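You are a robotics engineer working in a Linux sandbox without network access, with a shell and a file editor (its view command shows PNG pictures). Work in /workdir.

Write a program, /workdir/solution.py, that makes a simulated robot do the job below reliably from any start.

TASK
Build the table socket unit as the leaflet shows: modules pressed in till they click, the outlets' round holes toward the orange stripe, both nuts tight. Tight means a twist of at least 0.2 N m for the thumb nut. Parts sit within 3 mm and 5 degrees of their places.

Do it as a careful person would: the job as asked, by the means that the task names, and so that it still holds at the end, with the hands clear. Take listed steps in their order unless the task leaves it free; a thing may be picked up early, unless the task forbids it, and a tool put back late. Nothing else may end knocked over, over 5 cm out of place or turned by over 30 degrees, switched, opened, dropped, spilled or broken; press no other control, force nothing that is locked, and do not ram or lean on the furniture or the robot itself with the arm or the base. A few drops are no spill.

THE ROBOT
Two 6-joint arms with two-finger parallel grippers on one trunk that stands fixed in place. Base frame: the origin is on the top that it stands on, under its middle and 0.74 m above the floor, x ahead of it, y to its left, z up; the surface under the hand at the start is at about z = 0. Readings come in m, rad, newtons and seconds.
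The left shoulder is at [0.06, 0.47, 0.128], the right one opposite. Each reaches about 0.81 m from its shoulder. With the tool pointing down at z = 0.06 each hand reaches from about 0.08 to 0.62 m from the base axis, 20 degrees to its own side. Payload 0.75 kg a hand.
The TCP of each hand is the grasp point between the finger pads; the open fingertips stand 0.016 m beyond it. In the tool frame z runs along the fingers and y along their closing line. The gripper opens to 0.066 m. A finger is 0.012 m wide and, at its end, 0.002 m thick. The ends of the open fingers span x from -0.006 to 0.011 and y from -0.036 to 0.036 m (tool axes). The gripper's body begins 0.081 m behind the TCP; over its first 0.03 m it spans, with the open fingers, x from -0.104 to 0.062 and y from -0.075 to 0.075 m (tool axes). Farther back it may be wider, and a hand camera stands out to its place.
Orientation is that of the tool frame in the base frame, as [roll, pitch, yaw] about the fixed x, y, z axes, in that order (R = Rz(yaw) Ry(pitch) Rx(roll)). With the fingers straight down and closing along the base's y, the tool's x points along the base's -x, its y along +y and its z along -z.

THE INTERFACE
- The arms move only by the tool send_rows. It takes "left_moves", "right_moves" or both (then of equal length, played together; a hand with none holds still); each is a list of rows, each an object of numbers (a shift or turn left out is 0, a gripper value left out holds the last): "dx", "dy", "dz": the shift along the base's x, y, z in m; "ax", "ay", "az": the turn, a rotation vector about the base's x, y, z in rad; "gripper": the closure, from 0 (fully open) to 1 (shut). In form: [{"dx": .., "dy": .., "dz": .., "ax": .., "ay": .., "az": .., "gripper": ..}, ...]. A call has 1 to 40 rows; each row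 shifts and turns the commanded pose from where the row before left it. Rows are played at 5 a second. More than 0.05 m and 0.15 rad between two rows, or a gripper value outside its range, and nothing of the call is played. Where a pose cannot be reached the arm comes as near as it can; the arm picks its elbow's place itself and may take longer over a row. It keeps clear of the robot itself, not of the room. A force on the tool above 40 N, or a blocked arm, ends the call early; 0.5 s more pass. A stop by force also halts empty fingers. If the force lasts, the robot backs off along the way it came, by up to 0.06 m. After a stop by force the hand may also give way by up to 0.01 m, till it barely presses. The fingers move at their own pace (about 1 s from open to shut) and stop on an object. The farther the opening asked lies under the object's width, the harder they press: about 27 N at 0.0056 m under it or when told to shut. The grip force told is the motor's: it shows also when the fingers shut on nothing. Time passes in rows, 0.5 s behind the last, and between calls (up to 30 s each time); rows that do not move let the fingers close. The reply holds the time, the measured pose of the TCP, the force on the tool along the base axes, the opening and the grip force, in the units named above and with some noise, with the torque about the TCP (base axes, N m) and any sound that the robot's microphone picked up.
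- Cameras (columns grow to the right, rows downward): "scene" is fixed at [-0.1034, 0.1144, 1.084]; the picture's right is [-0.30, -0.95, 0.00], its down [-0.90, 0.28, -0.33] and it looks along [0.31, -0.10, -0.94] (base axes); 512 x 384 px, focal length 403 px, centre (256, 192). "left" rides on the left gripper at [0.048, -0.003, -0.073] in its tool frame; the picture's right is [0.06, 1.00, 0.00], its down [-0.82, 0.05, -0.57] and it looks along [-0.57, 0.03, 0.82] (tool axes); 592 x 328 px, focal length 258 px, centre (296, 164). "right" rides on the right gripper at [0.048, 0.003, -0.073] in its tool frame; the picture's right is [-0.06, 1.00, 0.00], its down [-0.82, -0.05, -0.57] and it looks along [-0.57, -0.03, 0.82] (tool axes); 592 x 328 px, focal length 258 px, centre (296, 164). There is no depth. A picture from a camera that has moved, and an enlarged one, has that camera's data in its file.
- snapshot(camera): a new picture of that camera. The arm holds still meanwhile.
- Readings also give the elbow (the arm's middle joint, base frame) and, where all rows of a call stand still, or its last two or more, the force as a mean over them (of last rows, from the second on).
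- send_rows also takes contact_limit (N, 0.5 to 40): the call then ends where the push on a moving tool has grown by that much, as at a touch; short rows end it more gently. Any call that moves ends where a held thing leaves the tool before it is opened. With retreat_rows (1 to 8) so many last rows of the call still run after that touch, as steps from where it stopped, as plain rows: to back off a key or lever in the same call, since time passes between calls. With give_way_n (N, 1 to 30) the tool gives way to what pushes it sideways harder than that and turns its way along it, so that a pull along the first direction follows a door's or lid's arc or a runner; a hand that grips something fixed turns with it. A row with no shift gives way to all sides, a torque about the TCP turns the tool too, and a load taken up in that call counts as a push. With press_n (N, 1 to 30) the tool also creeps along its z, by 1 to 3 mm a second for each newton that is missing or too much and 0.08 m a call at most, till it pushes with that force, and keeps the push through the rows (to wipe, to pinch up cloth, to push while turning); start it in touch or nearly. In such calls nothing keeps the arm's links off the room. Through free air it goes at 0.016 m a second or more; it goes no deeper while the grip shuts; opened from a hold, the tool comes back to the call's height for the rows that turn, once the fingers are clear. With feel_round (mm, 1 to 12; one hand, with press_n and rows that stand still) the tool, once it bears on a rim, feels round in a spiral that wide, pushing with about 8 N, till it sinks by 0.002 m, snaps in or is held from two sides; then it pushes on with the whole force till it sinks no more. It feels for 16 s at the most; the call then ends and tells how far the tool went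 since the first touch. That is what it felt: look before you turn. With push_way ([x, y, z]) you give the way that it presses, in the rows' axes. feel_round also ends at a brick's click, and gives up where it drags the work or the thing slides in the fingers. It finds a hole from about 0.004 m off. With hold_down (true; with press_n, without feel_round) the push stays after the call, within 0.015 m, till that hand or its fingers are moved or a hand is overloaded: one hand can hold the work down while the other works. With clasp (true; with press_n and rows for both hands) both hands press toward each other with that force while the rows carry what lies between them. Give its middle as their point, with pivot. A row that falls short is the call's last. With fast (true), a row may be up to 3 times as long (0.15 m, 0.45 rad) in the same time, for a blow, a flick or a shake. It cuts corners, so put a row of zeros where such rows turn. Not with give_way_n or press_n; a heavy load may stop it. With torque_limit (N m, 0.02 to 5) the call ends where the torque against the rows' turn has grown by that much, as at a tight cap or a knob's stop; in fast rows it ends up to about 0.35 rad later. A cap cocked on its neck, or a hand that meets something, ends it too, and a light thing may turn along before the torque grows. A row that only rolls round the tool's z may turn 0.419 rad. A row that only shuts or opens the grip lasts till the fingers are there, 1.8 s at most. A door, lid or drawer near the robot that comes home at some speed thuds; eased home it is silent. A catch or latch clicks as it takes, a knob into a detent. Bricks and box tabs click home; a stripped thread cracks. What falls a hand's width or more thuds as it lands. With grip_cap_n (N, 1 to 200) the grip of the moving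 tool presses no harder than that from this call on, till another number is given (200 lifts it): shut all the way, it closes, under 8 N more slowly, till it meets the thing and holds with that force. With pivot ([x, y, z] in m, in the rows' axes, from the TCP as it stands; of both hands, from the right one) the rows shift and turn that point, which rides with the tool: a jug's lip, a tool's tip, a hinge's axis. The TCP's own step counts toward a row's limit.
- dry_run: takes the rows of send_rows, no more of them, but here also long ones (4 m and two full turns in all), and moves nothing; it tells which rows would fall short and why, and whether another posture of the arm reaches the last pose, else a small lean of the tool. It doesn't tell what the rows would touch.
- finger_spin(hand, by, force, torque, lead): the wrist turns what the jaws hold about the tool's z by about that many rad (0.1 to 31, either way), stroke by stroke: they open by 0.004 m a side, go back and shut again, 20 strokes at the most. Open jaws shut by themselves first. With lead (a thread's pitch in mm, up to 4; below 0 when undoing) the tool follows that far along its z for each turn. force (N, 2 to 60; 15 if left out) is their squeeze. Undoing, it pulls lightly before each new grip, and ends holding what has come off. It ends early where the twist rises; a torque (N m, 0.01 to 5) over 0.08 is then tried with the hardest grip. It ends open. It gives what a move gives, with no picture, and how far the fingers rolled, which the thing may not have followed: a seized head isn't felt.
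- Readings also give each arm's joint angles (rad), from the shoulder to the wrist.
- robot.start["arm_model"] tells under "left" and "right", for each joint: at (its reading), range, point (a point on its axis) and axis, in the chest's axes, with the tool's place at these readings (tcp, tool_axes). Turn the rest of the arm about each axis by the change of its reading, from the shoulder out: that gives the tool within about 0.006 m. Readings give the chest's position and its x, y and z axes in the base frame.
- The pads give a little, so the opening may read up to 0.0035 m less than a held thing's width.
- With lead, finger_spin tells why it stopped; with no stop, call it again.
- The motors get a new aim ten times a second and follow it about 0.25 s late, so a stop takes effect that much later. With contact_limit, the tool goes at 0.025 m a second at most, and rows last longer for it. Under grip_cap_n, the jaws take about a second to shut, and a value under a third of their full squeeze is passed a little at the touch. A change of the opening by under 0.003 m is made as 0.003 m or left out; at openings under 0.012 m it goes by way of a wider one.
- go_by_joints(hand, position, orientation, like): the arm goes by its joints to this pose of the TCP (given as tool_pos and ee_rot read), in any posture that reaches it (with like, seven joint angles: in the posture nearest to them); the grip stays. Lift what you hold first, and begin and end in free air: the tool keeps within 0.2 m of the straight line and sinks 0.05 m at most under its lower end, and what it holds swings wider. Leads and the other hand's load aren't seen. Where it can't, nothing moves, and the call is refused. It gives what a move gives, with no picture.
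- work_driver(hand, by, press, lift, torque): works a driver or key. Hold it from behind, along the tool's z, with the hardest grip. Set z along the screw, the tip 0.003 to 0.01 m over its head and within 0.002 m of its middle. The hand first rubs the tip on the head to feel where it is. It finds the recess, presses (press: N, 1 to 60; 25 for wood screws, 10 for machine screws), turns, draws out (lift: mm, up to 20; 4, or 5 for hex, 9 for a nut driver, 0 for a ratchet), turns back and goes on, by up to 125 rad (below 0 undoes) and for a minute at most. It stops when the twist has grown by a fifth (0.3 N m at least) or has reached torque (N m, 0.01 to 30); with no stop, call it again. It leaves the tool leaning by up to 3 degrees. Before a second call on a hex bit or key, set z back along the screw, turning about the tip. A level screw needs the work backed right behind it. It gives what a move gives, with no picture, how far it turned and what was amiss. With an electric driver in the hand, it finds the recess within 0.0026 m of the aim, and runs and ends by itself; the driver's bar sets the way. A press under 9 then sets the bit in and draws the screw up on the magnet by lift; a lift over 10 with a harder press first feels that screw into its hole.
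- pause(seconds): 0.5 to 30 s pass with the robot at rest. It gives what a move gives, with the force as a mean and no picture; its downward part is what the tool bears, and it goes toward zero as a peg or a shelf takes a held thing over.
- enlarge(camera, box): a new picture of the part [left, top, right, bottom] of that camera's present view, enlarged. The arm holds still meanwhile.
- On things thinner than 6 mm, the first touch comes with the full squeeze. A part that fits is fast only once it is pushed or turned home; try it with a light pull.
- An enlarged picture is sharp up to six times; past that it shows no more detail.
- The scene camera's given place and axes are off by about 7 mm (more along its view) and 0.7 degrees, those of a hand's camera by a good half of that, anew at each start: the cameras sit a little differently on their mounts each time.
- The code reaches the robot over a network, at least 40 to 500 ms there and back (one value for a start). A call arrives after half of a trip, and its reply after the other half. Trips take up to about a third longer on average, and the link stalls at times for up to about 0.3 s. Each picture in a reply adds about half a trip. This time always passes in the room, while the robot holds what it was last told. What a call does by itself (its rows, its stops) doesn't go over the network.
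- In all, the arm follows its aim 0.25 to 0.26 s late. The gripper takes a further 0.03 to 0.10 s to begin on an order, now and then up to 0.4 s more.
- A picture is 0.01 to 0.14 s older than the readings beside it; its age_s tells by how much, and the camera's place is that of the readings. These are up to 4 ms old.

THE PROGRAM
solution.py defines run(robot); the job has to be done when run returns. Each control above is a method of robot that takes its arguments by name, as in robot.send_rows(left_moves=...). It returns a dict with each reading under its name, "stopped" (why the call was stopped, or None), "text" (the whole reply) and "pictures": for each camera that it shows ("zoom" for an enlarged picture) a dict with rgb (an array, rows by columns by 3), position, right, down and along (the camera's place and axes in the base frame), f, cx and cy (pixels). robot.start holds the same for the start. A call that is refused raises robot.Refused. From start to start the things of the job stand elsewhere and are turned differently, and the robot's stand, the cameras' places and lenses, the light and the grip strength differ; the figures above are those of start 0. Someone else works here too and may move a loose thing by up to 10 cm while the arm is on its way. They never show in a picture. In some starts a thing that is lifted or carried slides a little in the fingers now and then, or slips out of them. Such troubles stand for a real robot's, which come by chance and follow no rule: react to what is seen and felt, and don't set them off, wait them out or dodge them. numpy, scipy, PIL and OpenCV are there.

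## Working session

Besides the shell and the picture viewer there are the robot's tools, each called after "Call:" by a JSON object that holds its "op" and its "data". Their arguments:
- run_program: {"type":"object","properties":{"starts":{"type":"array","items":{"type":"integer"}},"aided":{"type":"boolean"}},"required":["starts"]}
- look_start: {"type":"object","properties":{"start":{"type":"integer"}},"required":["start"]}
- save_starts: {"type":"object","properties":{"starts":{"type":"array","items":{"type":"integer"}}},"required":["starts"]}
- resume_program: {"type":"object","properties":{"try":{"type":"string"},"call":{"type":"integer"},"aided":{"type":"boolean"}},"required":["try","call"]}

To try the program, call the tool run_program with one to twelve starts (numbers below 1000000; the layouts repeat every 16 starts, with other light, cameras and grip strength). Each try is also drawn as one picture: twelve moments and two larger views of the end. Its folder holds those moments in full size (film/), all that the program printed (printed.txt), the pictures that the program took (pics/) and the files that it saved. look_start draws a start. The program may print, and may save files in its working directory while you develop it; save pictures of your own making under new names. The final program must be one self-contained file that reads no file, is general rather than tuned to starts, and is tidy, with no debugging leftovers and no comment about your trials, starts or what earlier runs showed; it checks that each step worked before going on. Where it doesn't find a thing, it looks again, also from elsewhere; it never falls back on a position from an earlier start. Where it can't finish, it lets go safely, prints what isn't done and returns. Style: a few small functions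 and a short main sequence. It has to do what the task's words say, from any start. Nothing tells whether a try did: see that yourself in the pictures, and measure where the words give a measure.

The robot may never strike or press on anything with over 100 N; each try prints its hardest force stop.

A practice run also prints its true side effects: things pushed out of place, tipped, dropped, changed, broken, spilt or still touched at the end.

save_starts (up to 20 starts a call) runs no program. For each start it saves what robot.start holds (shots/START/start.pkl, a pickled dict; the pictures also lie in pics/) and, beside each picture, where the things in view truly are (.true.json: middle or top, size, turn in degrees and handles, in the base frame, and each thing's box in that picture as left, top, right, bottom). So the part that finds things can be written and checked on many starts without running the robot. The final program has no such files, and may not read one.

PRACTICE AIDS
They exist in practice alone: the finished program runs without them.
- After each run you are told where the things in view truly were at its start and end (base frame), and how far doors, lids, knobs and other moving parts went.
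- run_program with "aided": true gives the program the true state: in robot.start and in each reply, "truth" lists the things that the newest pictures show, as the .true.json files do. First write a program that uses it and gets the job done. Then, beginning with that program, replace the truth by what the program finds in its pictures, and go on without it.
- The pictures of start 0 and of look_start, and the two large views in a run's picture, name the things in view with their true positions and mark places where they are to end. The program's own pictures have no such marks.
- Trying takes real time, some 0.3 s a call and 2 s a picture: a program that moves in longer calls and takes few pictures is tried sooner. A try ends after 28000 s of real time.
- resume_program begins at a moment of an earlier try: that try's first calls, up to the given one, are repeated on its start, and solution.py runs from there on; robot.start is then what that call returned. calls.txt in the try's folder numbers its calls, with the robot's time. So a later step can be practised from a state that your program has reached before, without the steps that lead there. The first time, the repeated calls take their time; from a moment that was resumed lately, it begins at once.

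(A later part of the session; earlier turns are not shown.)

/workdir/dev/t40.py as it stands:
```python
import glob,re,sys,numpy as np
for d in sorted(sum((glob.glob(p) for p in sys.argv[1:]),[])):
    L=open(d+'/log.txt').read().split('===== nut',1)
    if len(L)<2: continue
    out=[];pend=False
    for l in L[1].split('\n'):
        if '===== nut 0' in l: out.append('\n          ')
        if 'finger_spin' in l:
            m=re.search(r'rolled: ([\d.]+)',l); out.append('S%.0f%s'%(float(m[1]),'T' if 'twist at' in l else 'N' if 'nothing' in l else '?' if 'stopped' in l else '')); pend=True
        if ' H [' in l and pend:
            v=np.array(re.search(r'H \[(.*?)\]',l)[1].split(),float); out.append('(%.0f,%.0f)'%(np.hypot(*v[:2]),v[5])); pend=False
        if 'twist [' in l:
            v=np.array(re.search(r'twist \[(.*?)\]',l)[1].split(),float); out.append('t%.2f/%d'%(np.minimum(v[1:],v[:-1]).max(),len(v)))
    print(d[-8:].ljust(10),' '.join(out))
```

Call:
{"op": "run_program", "data": {"starts": [421,422,423,424,425,426,427,428,429,430,431,432]}}

```text
start 421: the program ran to its end; ended at 1590 s after 563 calls; force stops 0; side effects: none; picture: runs/049_start421/film.png
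truly, at the start (base frame, m): socket housing middle [0.262, 0.022, 0.038], turned -90.0 degrees; face plate middle [0.423, 0.022, 0.03], turned -90.0 degrees; fuse module middle [0.251, -0.172, 0.027], turned 91.0 degrees; outlet module middle [0.367, 0.303, 0.027], turned 15.0 degrees; outlet module middle [0.382, -0.157, 0.027], turned -167.0 degrees; outlet module middle [0.224, 0.402, 0.025], turned -176.0 degrees; charger module middle [0.429, -0.226, 0.027], turned -175.0 degrees; video module middle [0.184, 0.311, 0.026], turned -26.0 degrees; network module middle [0.349, 0.198, 0.027], turned 176.0 degrees; audio module middle [0.372, -0.359, 0.025], turned -163.0 degrees; thumb nut middle [0.486, 0.286, 0.018], turned -136.0 degrees; thumb nut middle [0.377, -0.212, 0.018], turned -176.0 degrees; socket kit board middle [0.34, 0.022, 0.009], turned -90.0 degrees; socket unit leaflet middle [0.605, -0.02, 0.133], turned -89.0 degrees
truly, at the end (base frame, m): socket housing middle [0.255, 0.016, 0.038], turned -90.0 degrees; face plate middle [0.255, 0.016, 0.062], turned 90.0 degrees; fuse module middle [0.229, 0.094, 0.041], turned 0.0 degrees; outlet module middle [0.229, -0.01, 0.041], turned -90.0 degrees; outlet module middle [0.229, 0.042, 0.041], turned -90.0 degrees; outlet module middle [0.229, -0.062, 0.041], turned -90.0 degrees; charger module middle [0.281, 0.094, 0.041], turned -90.0 degrees; video module middle [0.281, 0.042, 0.041], turned -90.0 degrees; network module middle [0.281, -0.01, 0.041], turned 90.0 degrees; audio module middle [0.281, -0.062, 0.041], turned -90.0 degrees; thumb nut middle [0.255, 0.138, 0.066], turned 45.0 degrees; thumb nut middle [0.255, -0.106, 0.066], turned 60.0 degrees
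Mishap: the charger is no longer where it was
Mishap: stopped in row 7 (left hand): the held thing left the tool; the commanded pose is now the measured one
Mishap: stopped in row 9 (left hand): the held thing left the tool; the commanded pose is now the measured one
The socket unit is built.

start 422: the program ran to its end; ended at 1410 s after 475 calls; force stops 0; side effects: none; picture: runs/049_start422/film.png
truly, at the start (base frame, m): socket housing middle [0.196, -0.057, 0.036], turned -97.0 degrees; face plate middle [0.425, -0.091, 0.03], turned -90.0 degrees; fuse module middle [0.273, -0.376, 0.027], turned -162.0 degrees; outlet module middle [0.323, 0.22, 0.027], turned 10.0 degrees; outlet module middle [0.35, -0.275, 0.027], turned -131.0 degrees; outlet module middle [0.416, 0.207, 0.027], turned 162.0 degrees; charger module middle [0.35, -0.416, 0.027], turned 169.0 degrees; video module middle [0.199, 0.227, 0.027], turned 161.0 degrees; network module middle [0.328, 0.119, 0.027], turned -104.0 degrees; audio module middle [0.273, -0.457, 0.027], turned 75.0 degrees; thumb nut middle [0.394, 0.266, 0.018], turned -93.0 degrees; thumb nut middle [0.254, -0.278, 0.018], turned 178.0 degrees; socket kit board middle [0.342, -0.091, 0.009], turned -90.0 degrees
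truly, at the end (base frame, m): socket housing middle [0.188, -0.061, 0.035], turned -97.0 degrees; face plate middle [0.185, -0.062, 0.06], turned -97.0 degrees; fuse module middle [0.172, 0.019, 0.037], turned -97.0 degrees; outlet module middle [0.165, -0.032, 0.036], turned -97.0 degrees; outlet module middle [0.159, -0.084, 0.036], turned -97.0 degrees; outlet module middle [0.152, -0.135, 0.035], turned -97.0 degrees; charger module middle [0.223, 0.013, 0.042], turned -97.0 degrees; video module middle [0.217, -0.039, 0.042], turned -97.0 degrees; network module middle [0.21, -0.09, 0.041], turned 83.0 degrees; audio module middle [0.204, -0.142, 0.041], turned 83.0 degrees; thumb nut middle [0.2, 0.06, 0.065], turned -51.0 degrees; thumb nut middle [0.17, -0.182, 0.062], turned -22.0 degrees; socket kit board middle [0.342, -0.09, 0.009], turned -90.0 degrees
The socket unit is built.

start 423: the program ran to its end; ended at 1645 s after 503 calls; force stops 0; side effects: none; picture: runs/049_start423/film.png
truly, at the start (base frame, m): socket housing middle [0.191, 0.018, 0.036], turned -77.0 degrees; face plate middle [0.423, 0.022, 0.03], turned -90.0 degrees; fuse module middle [0.204, -0.342, 0.027], turned 48.0 degrees; outlet module middle [0.21, 0.302, 0.027], turned 159.0 degrees; outlet module middle [0.392, -0.192, 0.027], turned 92.0 degrees; outlet module middle [0.298, 0.345, 0.027], turned -10.0 degrees; charger module middle [0.298, -0.268, 0.027], turned -30.0 degrees; video module middle [0.375, 0.406, 0.024], turned -142.0 degrees; network module middle [0.365, 0.228, 0.027], turned 12.0 degrees; audio module middle [0.469, -0.237, 0.027], turned 88.0 degrees; thumb nut middle [0.202, -0.228, 0.018], turned -144.0 degrees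; socket kit board middle [0.34, 0.022, 0.009], turned -90.0 degrees; socket unit leaflet middle [0.611, 0.065, 0.133], turned -89.0 degrees
truly, at the end (base frame, m): socket housing middle [0.187, 0.016, 0.036], turned -78.0 degrees; face plate middle [0.184, 0.016, 0.06], turned 102.0 degrees; fuse module middle [0.146, 0.087, 0.035], turned -78.0 degrees; outlet module middle [0.156, 0.036, 0.036], turned -78.0 degrees; outlet module middle [0.167, -0.015, 0.037], turned -78.0 degrees; outlet module middle [0.178, -0.066, 0.038], turned -78.0 degrees; charger module middle [0.196, 0.097, 0.04], turned -78.0 degrees; video module middle [0.207, 0.046, 0.041], turned 102.0 degrees; network module middle [0.218, -0.005, 0.042], turned -78.0 degrees; audio module middle [0.228, -0.055, 0.043], turned 12.0 degrees; thumb nut middle [0.16, 0.135, 0.062], turned -121.0 degrees; thumb nut middle [0.21, -0.104, 0.066], turned -151.0 degrees
Mishap: stopped in row 4 (left hand): the held thing left the tool; the commanded pose is now the measured one
Mishap: stopped in row 6 (right hand): the held thing left the tool; the commanded pose is now the measured one
The socket unit is built.

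start 424: the program ran to its end; ended at 1528 s after 482 calls; force stops 0; side effects: none; picture: runs/049_start424/film.png
truly, at the start (base frame, m): socket housing middle [0.262, 0.022, 0.038], turned -90.0 degrees; face plate middle [0.423, 0.022, 0.03], turned -90.0 degrees; fuse module middle [0.191, -0.176, 0.027], turned -95.0 degrees; outlet module middle [0.176, 0.239, 0.024], turned 16.0 degrees; outlet module middle [0.319, -0.174, 0.027], turned 23.0 degrees; charger module middle [0.472, -0.206, 0.027], turned -111.0 degrees; video module middle [0.178, 0.363, 0.024], turned -10.0 degrees; network module middle [0.325, 0.232, 0.027], turned -104.0 degrees; audio module middle [0.197, -0.363, 0.024], turned 66.0 degrees; thumb nut middle [0.411, 0.291, 0.018], turned -90.0 degrees; thumb nut middle [0.415, -0.307, 0.018], turned 109.0 degrees; socket kit board middle [0.34, 0.022, 0.009], turned -90.0 degrees; socket unit leaflet middle [0.615, 0.022, 0.133], turned -90.0 degrees
truly, at the end (base frame, m): socket housing middle [0.258, 0.02, 0.038], turned -89.0 degrees; face plate middle [0.258, 0.02, 0.062], turned 91.0 degrees; fuse module middle [0.231, 0.098, 0.041], turned -180.0 degrees; outlet module middle [0.232, 0.046, 0.041], turned -89.0 degrees; outlet module middle [0.232, -0.006, 0.041], turned -89.0 degrees; outlet module middle [0.233, -0.058, 0.041], turned -89.0 degrees; charger module middle [0.283, 0.099, 0.041], turned -90.0 degrees; video module middle [0.284, 0.047, 0.041], turned 91.0 degrees; network module middle [0.284, -0.005, 0.041], turned 91.0 degrees; audio module middle [0.285, -0.057, 0.041], turned -179.0 degrees; thumb nut middle [0.256, 0.142, 0.066], turned -42.0 degrees; thumb nut middle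 [0.26, -0.102, 0.066], turned -74.0 degrees
The socket unit is built.

start 425: the program ran to its end; ended at 1324 s after 477 calls; force stops 0; side effects: none; picture: runs/049_start425/film.png
truly, at the start (base frame, m): socket housing middle [0.262, -0.078, 0.038], turned -90.0 degrees; face plate middle [0.423, -0.078, 0.03], turned -90.0 degrees; fuse module middle [0.181, -0.373, 0.025], turned 128.0 degrees; outlet module middle [0.233, 0.181, 0.027], turned 131.0 degrees; outlet module middle [0.325, -0.288, 0.027], turned -98.0 degrees; outlet module middle [0.268, 0.269, 0.027], turned -133.0 degrees; charger module middle [0.317, -0.408, 0.027], turned -50.0 degrees; video module middle [0.173, 0.275, 0.023], turned 1.0 degrees; network module middle [0.354, 0.125, 0.027], turned -25.0 degrees; audio module middle [0.391, -0.443, 0.027], turned 20.0 degrees; thumb nut middle [0.294, 0.1, 0.018], turned 3.0 degrees; thumb nut middle [0.5, -0.332, 0.014], turned -170.0 degrees; socket kit board middle [0.34, -0.078, 0.009], turned -90.0 degrees
truly, at the end (base frame, m): socket housing middle [0.26, -0.076, 0.038], turned -90.0 degrees; face plate middle [0.26, -0.077, 0.062], turned -90.0 degrees; fuse module middle [0.234, 0.002, 0.041], turned -90.0 degrees; outlet module middle [0.234, -0.05, 0.041], turned -90.0 degrees; outlet module middle [0.234, -0.102, 0.041], turned -90.0 degrees; outlet module middle [0.234, -0.155, 0.041], turned -90.0 degrees; charger module middle [0.286, 0.002, 0.041], turned -90.0 degrees; video module middle [0.286, -0.05, 0.041], turned 90.0 degrees; network module middle [0.286, -0.102, 0.041], turned 90.0 degrees; audio module middle [0.286, -0.154, 0.041], turned 90.0 degrees; thumb nut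 middle [0.259, 0.046, 0.066], turned 77.0 degrees; thumb nut middle [0.26, -0.198, 0.066], turned -130.0 degrees; socket kit board middle [0.34, -0.077, 0.009], turned -90.0 degrees
Mishap: the nut is no longer where it was
The socket unit is built.

start 426: the program ran to its end; ended at 1382 s after 474 calls; force stops 0; side effects: none; picture: runs/049_start426/film.png
truly, at the start (base frame, m): socket housing middle [0.252, 0.005, 0.038], turned -92.0 degrees; face plate middle [0.413, 0.001, 0.03], turned -92.0 degrees; fuse module middle [0.286, -0.342, 0.027], turned 72.0 degrees; outlet module middle [0.277, 0.211, 0.027], turned -87.0 degrees; outlet module middle [0.336, -0.181, 0.027], turned 68.0 degrees; outlet module middle [0.224, 0.383, 0.026], turned -64.0 degrees; charger module middle [0.212, -0.204, 0.027], turned -116.0 degrees; video module middle [0.177, 0.279, 0.025], turned -55.0 degrees; network module middle [0.466, 0.188, 0.027], turned -10.0 degrees; audio module middle [0.442, -0.221, 0.027], turned -114.0 degrees; thumb nut middle [0.31, 0.363, 0.018], turned 100.0 degrees; thumb nut middle [0.387, -0.349, 0.018], turned 97.0 degrees; socket kit board middle [0.33, 0.003, 0.009], turned -92.0 degrees; socket unit leaflet middle [0.615, 0.022, 0.133], turned -90.0 degrees
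truly, at the end (base frame, m): socket housing middle [0.252, 0.003, 0.038], turned -91.0 degrees; face plate middle [0.251, 0.004, 0.062], turned 89.0 degrees; fuse module middle [0.228, 0.082, 0.041], turned -92.0 degrees; outlet module middle [0.226, 0.03, 0.041], turned -91.0 degrees; outlet module middle [0.225, -0.022, 0.041], turned -92.0 degrees; outlet module middle [0.224, -0.074, 0.041], turned -91.0 degrees; charger module middle [0.28, 0.081, 0.041], turned 89.0 degrees; video module middle [0.278, 0.029, 0.041], turned -91.0 degrees; network module middle [0.277, -0.023, 0.041], turned 89.0 degrees; audio module middle [0.276, -0.075, 0.041], turned 89.0 degrees; thumb nut middle [0.255, 0.125, 0.066], turned 165.0 degrees; thumb nut middle [0.249, -0.119, 0.066], turned -79.0 degrees
The socket unit is built.

start 427: the program ran to its end; ended at 1313 s after 457 calls; force stops 0; side effects: none; picture: runs/049_start427/film.png
truly, at the start (base frame, m): socket housing middle [0.262, -0.028, 0.038], turned -90.0 degrees; face plate middle [0.423, -0.028, 0.03], turned -90.0 degrees; fuse module middle [0.232, -0.354, 0.027], turned 34.0 degrees; outlet module middle [0.179, 0.338, 0.025], turned -139.0 degrees; outlet module middle [0.315, -0.222, 0.027], turned 44.0 degrees; outlet module middle [0.365, 0.354, 0.024], turned -5.0 degrees; charger module middle [0.242, -0.266, 0.027], turned -16.0 degrees; video module middle [0.437, 0.293, 0.027], turned -138.0 degrees; network module middle [0.403, 0.156, 0.027], turned -10.0 degrees; audio module middle [0.348, -0.299, 0.027], turned -133.0 degrees; thumb nut middle [0.297, 0.328, 0.018], turned 154.0 degrees; thumb nut middle [0.428, -0.331, 0.018], turned -75.0 degrees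; socket kit board middle [0.34, -0.028, 0.009], turned -90.0 degrees; socket unit leaflet middle [0.612, -0.002, 0.133], turned -88.0 degrees
truly, at the end (base frame, m): socket housing middle [0.261, -0.03, 0.038], turned -90.0 degrees; face plate middle [0.261, -0.03, 0.062], turned 89.0 degrees; fuse module middle [0.236, 0.048, 0.041], turned -91.0 degrees; outlet module middle [0.235, -0.056, 0.041], turned -90.0 degrees; outlet module middle [0.235, -0.004, 0.041], turned -90.0 degrees; outlet module middle [0.235, -0.108, 0.041], turned -90.0 degrees; charger module middle [0.288, 0.048, 0.041], turned 90.0 degrees; video module middle [0.287, -0.004, 0.041], turned 89.0 degrees; network module middle [0.287, -0.056, 0.041], turned 90.0 degrees; audio module middle [0.287, -0.108, 0.041], turned -90.0 degrees; thumb nut middle [0.262, 0.092, 0.066], turned -134.0 degrees; thumb nut middle [0.26, -0.152, 0.066], turned 108.0 degrees
The socket unit is built.

start 428: the program ran to its end; ended at 1567 s after 519 calls; force stops 0; side effects: none; picture: runs/049_start428/film.png
truly, at the start (base frame, m): socket housing middle [0.259, -0.074, 0.038], turned -89.0 degrees; face plate middle [0.42, -0.07, 0.03], turned -89.0 degrees; fuse module middle [0.474, -0.383, 0.027], turned 87.0 degrees; outlet module middle [0.457, 0.239, 0.027], turned 76.0 degrees; outlet module middle [0.358, -0.26, 0.027], turned -125.0 degrees; outlet module middle [0.181, 0.306, 0.025], turned -63.0 degrees; charger module middle [0.242, -0.285, 0.027], turned 6.0 degrees; video module middle [0.21, 0.118, 0.027], turned -5.0 degrees; network module middle [0.317, 0.137, 0.027], turned -103.0 degrees; audio module middle [0.393, -0.431, 0.027], turned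 125.0 degrees; thumb nut middle [0.406, 0.16, 0.018], turned -89.0 degrees; thumb nut middle [0.388, -0.366, 0.018], turned 128.0 degrees; socket kit board middle [0.337, -0.072, 0.009], turned -89.0 degrees; socket unit leaflet middle [0.617, -0.054, 0.133], turned -89.0 degrees
truly, at the end (base frame, m): socket housing middle [0.257, -0.075, 0.038], turned -89.0 degrees; face plate middle [0.256, -0.076, 0.062], turned 90.0 degrees; fuse module middle [0.23, 0.002, 0.041], turned -179.0 degrees; outlet module middle [0.231, -0.102, 0.041], turned -89.0 degrees; outlet module middle [0.23, -0.05, 0.041], turned -89.0 degrees; outlet module middle [0.231, -0.154, 0.041], turned -89.0 degrees; charger module middle [0.282, 0.003, 0.041], turned 91.0 degrees; video module middle [0.282, -0.049, 0.041], turned -89.0 degrees; network module middle [0.283, -0.101, 0.041], turned 91.0 degrees; audio module middle [0.283, -0.153, 0.041], turned -179.0 degrees; thumb nut middle [0.255, 0.047, 0.066], turned -13.0 degrees; thumb nut middle [0.258, -0.197, 0.066], turned -138.0 degrees
Mishap: the network is no longer where it was
The socket unit is built.

start 429: the program ran to its end; ended at 1401 s after 463 calls; force stops 0; side effects: none; picture: runs/049_start429/film.png
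truly, at the start (base frame, m): socket housing middle [0.19, 0.097, 0.036], turned -77.0 degrees; face plate middle [0.423, 0.022, 0.03], turned -90.0 degrees; fuse module middle [0.239, -0.329, 0.027], turned 163.0 degrees; outlet module middle [0.418, 0.34, 0.027], turned 3.0 degrees; outlet module middle [0.335, -0.18, 0.027], turned -132.0 degrees; outlet module middle [0.32, 0.404, 0.024], turned 119.0 degrees; charger module middle [0.178, -0.203, 0.025], turned -134.0 degrees; video module middle [0.217, 0.289, 0.027], turned -2.0 degrees; network module middle [0.325, 0.232, 0.027], turned -104.0 degrees; audio module middle [0.481, -0.251, 0.027], turned -117.0 degrees; thumb nut middle [0.248, 0.384, 0.018], turned 75.0 degrees; thumb nut middle [0.414, -0.26, 0.018], turned 68.0 degrees; socket kit board middle [0.34, 0.022, 0.009], turned -90.0 degrees; socket unit leaflet middle [0.617, 0.031, 0.133], turned -90.0 degrees
truly, at the end (base frame, m): socket housing middle [0.188, 0.098, 0.036], turned -78.0 degrees; face plate middle [0.185, 0.097, 0.06], turned 102.0 degrees; fuse module middle [0.146, 0.168, 0.036], turned 102.0 degrees; outlet module middle [0.178, 0.016, 0.038], turned -78.0 degrees; outlet module middle [0.167, 0.067, 0.037], turned -78.0 degrees; outlet module middle [0.157, 0.118, 0.036], turned -78.0 degrees; charger module middle [0.196, 0.179, 0.041], turned 102.0 degrees; video module middle [0.207, 0.128, 0.042], turned -78.0 degrees; network module middle [0.218, 0.078, 0.042], turned 102.0 degrees; audio module middle [0.229, 0.027, 0.043], turned 102.0 degrees; thumb nut middle [0.159, 0.217, 0.062], turned 117.0 degrees; thumb nut middle [0.21, -0.022, 0.066], turned -107.0 degrees
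The socket unit is built.

start 430: the program ran to its end; ended at 1318 s after 465 calls; force stops 0; side effects: none; picture: runs/049_start430/film.png
truly, at the start (base frame, m): socket housing middle [0.229, 0.037, 0.038], turned 105.0 degrees; face plate middle [0.42, 0.021, 0.03], turned -90.0 degrees; fuse module middle [0.209, -0.321, 0.027], turned 111.0 degrees; outlet module middle [0.237, 0.232, 0.027], turned -6.0 degrees; outlet module middle [0.321, -0.188, 0.027], turned -98.0 degrees; outlet module middle [0.438, 0.276, 0.027], turned -45.0 degrees; charger module middle [0.287, -0.274, 0.027], turned 106.0 degrees; video module middle [0.441, 0.362, 0.027], turned 113.0 degrees; network module middle [0.344, 0.231, 0.027], turned 174.0 degrees; audio module middle [0.477, -0.284, 0.027], turned -54.0 degrees; thumb nut middle [0.223, 0.4, 0.014], turned 175.0 degrees; thumb nut middle [0.385, -0.342, 0.018], turned 106.0 degrees; socket kit board middle [0.337, 0.022, 0.009], turned -90.0 degrees; socket unit leaflet middle [0.615, 0.022, 0.133], turned -90.0 degrees
truly, at the end (base frame, m): socket housing middle [0.229, 0.035, 0.038], turned 105.0 degrees; face plate middle [0.23, 0.035, 0.062], turned 105.0 degrees; fuse module middle [0.275, -0.033, 0.041], turned -165.0 degrees; outlet module middle [0.261, 0.017, 0.041], turned 105.0 degrees; outlet module middle [0.248, 0.067, 0.041], turned 105.0 degrees; outlet module middle [0.234, 0.118, 0.041], turned 106.0 degrees; charger module middle [0.225, -0.047, 0.041], turned -75.0 degrees; video module middle [0.211, 0.004, 0.041], turned -75.0 degrees; network module middle [0.197, 0.054, 0.041], turned 105.0 degrees; audio module middle [0.184, 0.104, 0.041], turned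 -76.0 degrees; thumb nut middle [0.197, 0.153, 0.066], turned 94.0 degrees; thumb nut middle [0.262, -0.082, 0.066], turned -57.0 degrees
The socket unit is built.

start 431: the program ran to its end; ended at 1402 s after 501 calls; force stops 0; side effects: none; picture: runs/049_start431/film.png
truly, at the start (base frame, m): socket housing middle [0.197, 0.04, 0.036], turned -130.0 degrees; face plate middle [0.417, 0.032, 0.03], turned -90.0 degrees; fuse module middle [0.199, -0.313, 0.027], turned 160.0 degrees; outlet module middle [0.369, 0.329, 0.027], turned 1.0 degrees; outlet module middle [0.421, -0.176, 0.027], turned 79.0 degrees; outlet module middle [0.202, 0.338, 0.027], turned -91.0 degrees; charger module middle [0.198, -0.185, 0.027], turned 26.0 degrees; video module middle [0.318, 0.41, 0.025], turned -174.0 degrees; network module middle [0.407, 0.218, 0.027], turned 180.0 degrees; audio module middle [0.394, -0.329, 0.027], turned -177.0 degrees; thumb nut middle [0.446, 0.338, 0.018], turned 24.0 degrees; thumb nut middle [0.447, -0.268, 0.018], turned -72.0 degrees; socket kit board middle [0.334, 0.031, 0.009], turned -90.0 degrees; socket unit leaflet middle [0.606, -0.019, 0.133], turned -91.0 degrees
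truly, at the end (base frame, m): socket housing middle [0.195, 0.037, 0.036], turned -129.0 degrees; face plate middle [0.193, 0.037, 0.06], turned 51.0 degrees; fuse module middle [0.224, 0.114, 0.041], turned -40.0 degrees; outlet module middle [0.125, -0.006, 0.036], turned -129.0 degrees; outlet module middle [0.158, 0.034, 0.038], turned -129.0 degrees; outlet module middle [0.191, 0.074, 0.039], turned -129.0 degrees; charger module middle [0.264, 0.081, 0.043], turned -130.0 degrees; video module middle [0.231, 0.041, 0.041], turned 51.0 degrees; network module middle [0.198, 0.001, 0.04], turned -129.0 degrees; audio module middle [0.165, -0.039, 0.038], turned -129.0 degrees; thumb nut middle [0.271, 0.132, 0.068], turned 38.0 degrees; thumb nut middle [0.116, -0.057, 0.061], turned -114.0 degrees
Mishap: the network is no longer where it was
The socket unit is built.

start 432: the program ran to its end; ended at 1394 s after 473 calls; force stops 0; side effects: none; picture: runs/049_start432/film.png
truly, at the start (base frame, m): socket housing middle [0.212, -0.028, 0.038], turned -90.0 degrees; face plate middle [0.373, -0.028, 0.03], turned -90.0 degrees; fuse module middle [0.35, -0.365, 0.027], turned 158.0 degrees; outlet module middle [0.197, 0.269, 0.027], turned -39.0 degrees; outlet module middle [0.275, -0.238, 0.027], turned -98.0 degrees; outlet module middle [0.217, 0.353, 0.024], turned -162.0 degrees; charger module middle [0.132, -0.287, 0.025], turned 176.0 degrees; video module middle [0.318, 0.31, 0.027], turned 109.0 degrees; network module middle [0.323, 0.183, 0.027], turned -136.0 degrees; audio module middle [0.244, -0.384, 0.027], turned 99.0 degrees; thumb nut middle [0.131, 0.259, 0.014], turned 167.0 degrees; thumb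 nut middle [0.439, -0.274, 0.018], turned -166.0 degrees; socket kit board middle [0.29, -0.028, 0.009], turned -90.0 degrees; socket unit leaflet middle [0.559, -0.018, 0.133], turned -91.0 degrees
truly, at the end (base frame, m): socket housing middle [0.213, -0.03, 0.038], turned -90.0 degrees; face plate middle [0.213, -0.03, 0.062], turned -90.0 degrees; fuse module middle [0.186, 0.048, 0.041], turned -90.0 degrees; outlet module middle [0.187, -0.056, 0.041], turned -90.0 degrees; outlet module middle [0.186, -0.004, 0.041], turned -90.0 degrees; outlet module middle [0.187, -0.108, 0.041], turned -90.0 degrees; charger module middle [0.238, 0.049, 0.041], turned -90.0 degrees; video module middle [0.238, -0.003, 0.041], turned -90.0 degrees; network module middle [0.239, -0.055, 0.041], turned 90.0 degrees; audio module middle [0.239, -0.107, 0.041], turned -180.0 degrees; thumb nut middle [0.212, 0.092, 0.066], turned -135.0 degrees; thumb nut middle [0.213, -0.152, 0.066], turned -56.0 degrees
The socket unit is built.
```

```bash
cd /workdir; python dev/t40.py 'runs/048*' | cut -c1-220 | head -40; python - <<'EOF'
import cv2,glob,numpy as np
ims=[]
for d in sorted(glob.glob('/workdir/runs/049_*')):
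    f=sorted(glob.glob(d+'/pics/*.png'))[-1]; im=cv2.imread(f); cv2.putText(im,d[-3:],(5,320),0,.7,(0,255,255),2); ims.append(im)
cv2.imwrite('/tmp/a.png',np.vstack([np.hstack(ims[i:i+3]) for i in range(0,12,3)]))
EOF
```

```text
start204   S18 (0,0) S14 (0,-0) t0.03/5 S10T (3,-0) t0.34/7 
           S16 (1,-0) S18 (0,-0) t0.04/5 S6T (4,-2) t0.40/5
start404   S18 (1,-0) S18 (0,-0) t0.05/5 S2T (0,-0) t0.39/5 
           S19 (0,-0) S18 (0,-0) t0.07/5 S1T (1,-0) t0.41/5
start409   S18 (1,0) S17 (1,0) t0.00/5 S4T (2,1) t0.26/20 
           S19 (1,0) S18 (0,-0) t0.01/5 S4T (3,-1) t0.34/8
start412   S18 (0,0) S14 (0,0) t0.04/5 S7T (1,1) t0.32/19 
           S19 (1,-0) S19 (1,-0) t0.04/5 S5T (1,-0) t0.33/14
start413   S18 (1,-0) S18 (0,-0) t0.00/5 S3T (0,-0) t0.31/14 
           S12 (2,-1) S17 (1,-0) t0.03/5 S9T (1,0) t0.31/16
start414   S19 (0,-0) S18 (0,0) t0.05/5 S2T (0,-0) t0.35/4 
           S18 (2,0) S18 (0,-0) t0.03/5 S3T (1,0) t0.37/5
start415   S17 (0,-0) S17 (0,0) t0.04/5 S8T (1,-0) t0.39/5 
           S18 (0,-0) S11 (0,-0) t0.02/5 S9T (0,-0) t0.31/5
start416   S18 (1,0) S17 (0,-0) t0.05/5 S3T (0,0) t0.31/5 
           S19 (0,-0) S18 (0,-0) t0.02/5 S2T (4,-0) t0.31/6
start417   S18 (1,0) S17 (0,0) t0.05/5 S5T (0,-0) t0.31/5 
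           S19 (0,-0) S18 (1,-0) t0.02/5 S3T (5,-1) t0.37/5
start418   S18 (0,-0) S17 (0,0) t0.06/5 S5T (0,-0) t0.34/5 
           S19 (0,0) S18 (0,-0) t0.06/5 S2T (1,0) t0.40/5
start419   S18 (2,0) S18 (1,-0) t0.02/5 S3T (1,-0) t0.35/5 
           S19 (1,-0) S18 (2,-1) t0.04/5 S3T (12,-1) t0.34/5
start420   S18 (0,0) S18 (1,0) t0.01/5 S4T (0,-0) t0.30/15 
           S19 (0,0) S18 (0,0) t0.06/5 S2T (4,-0) t0.44/5
```

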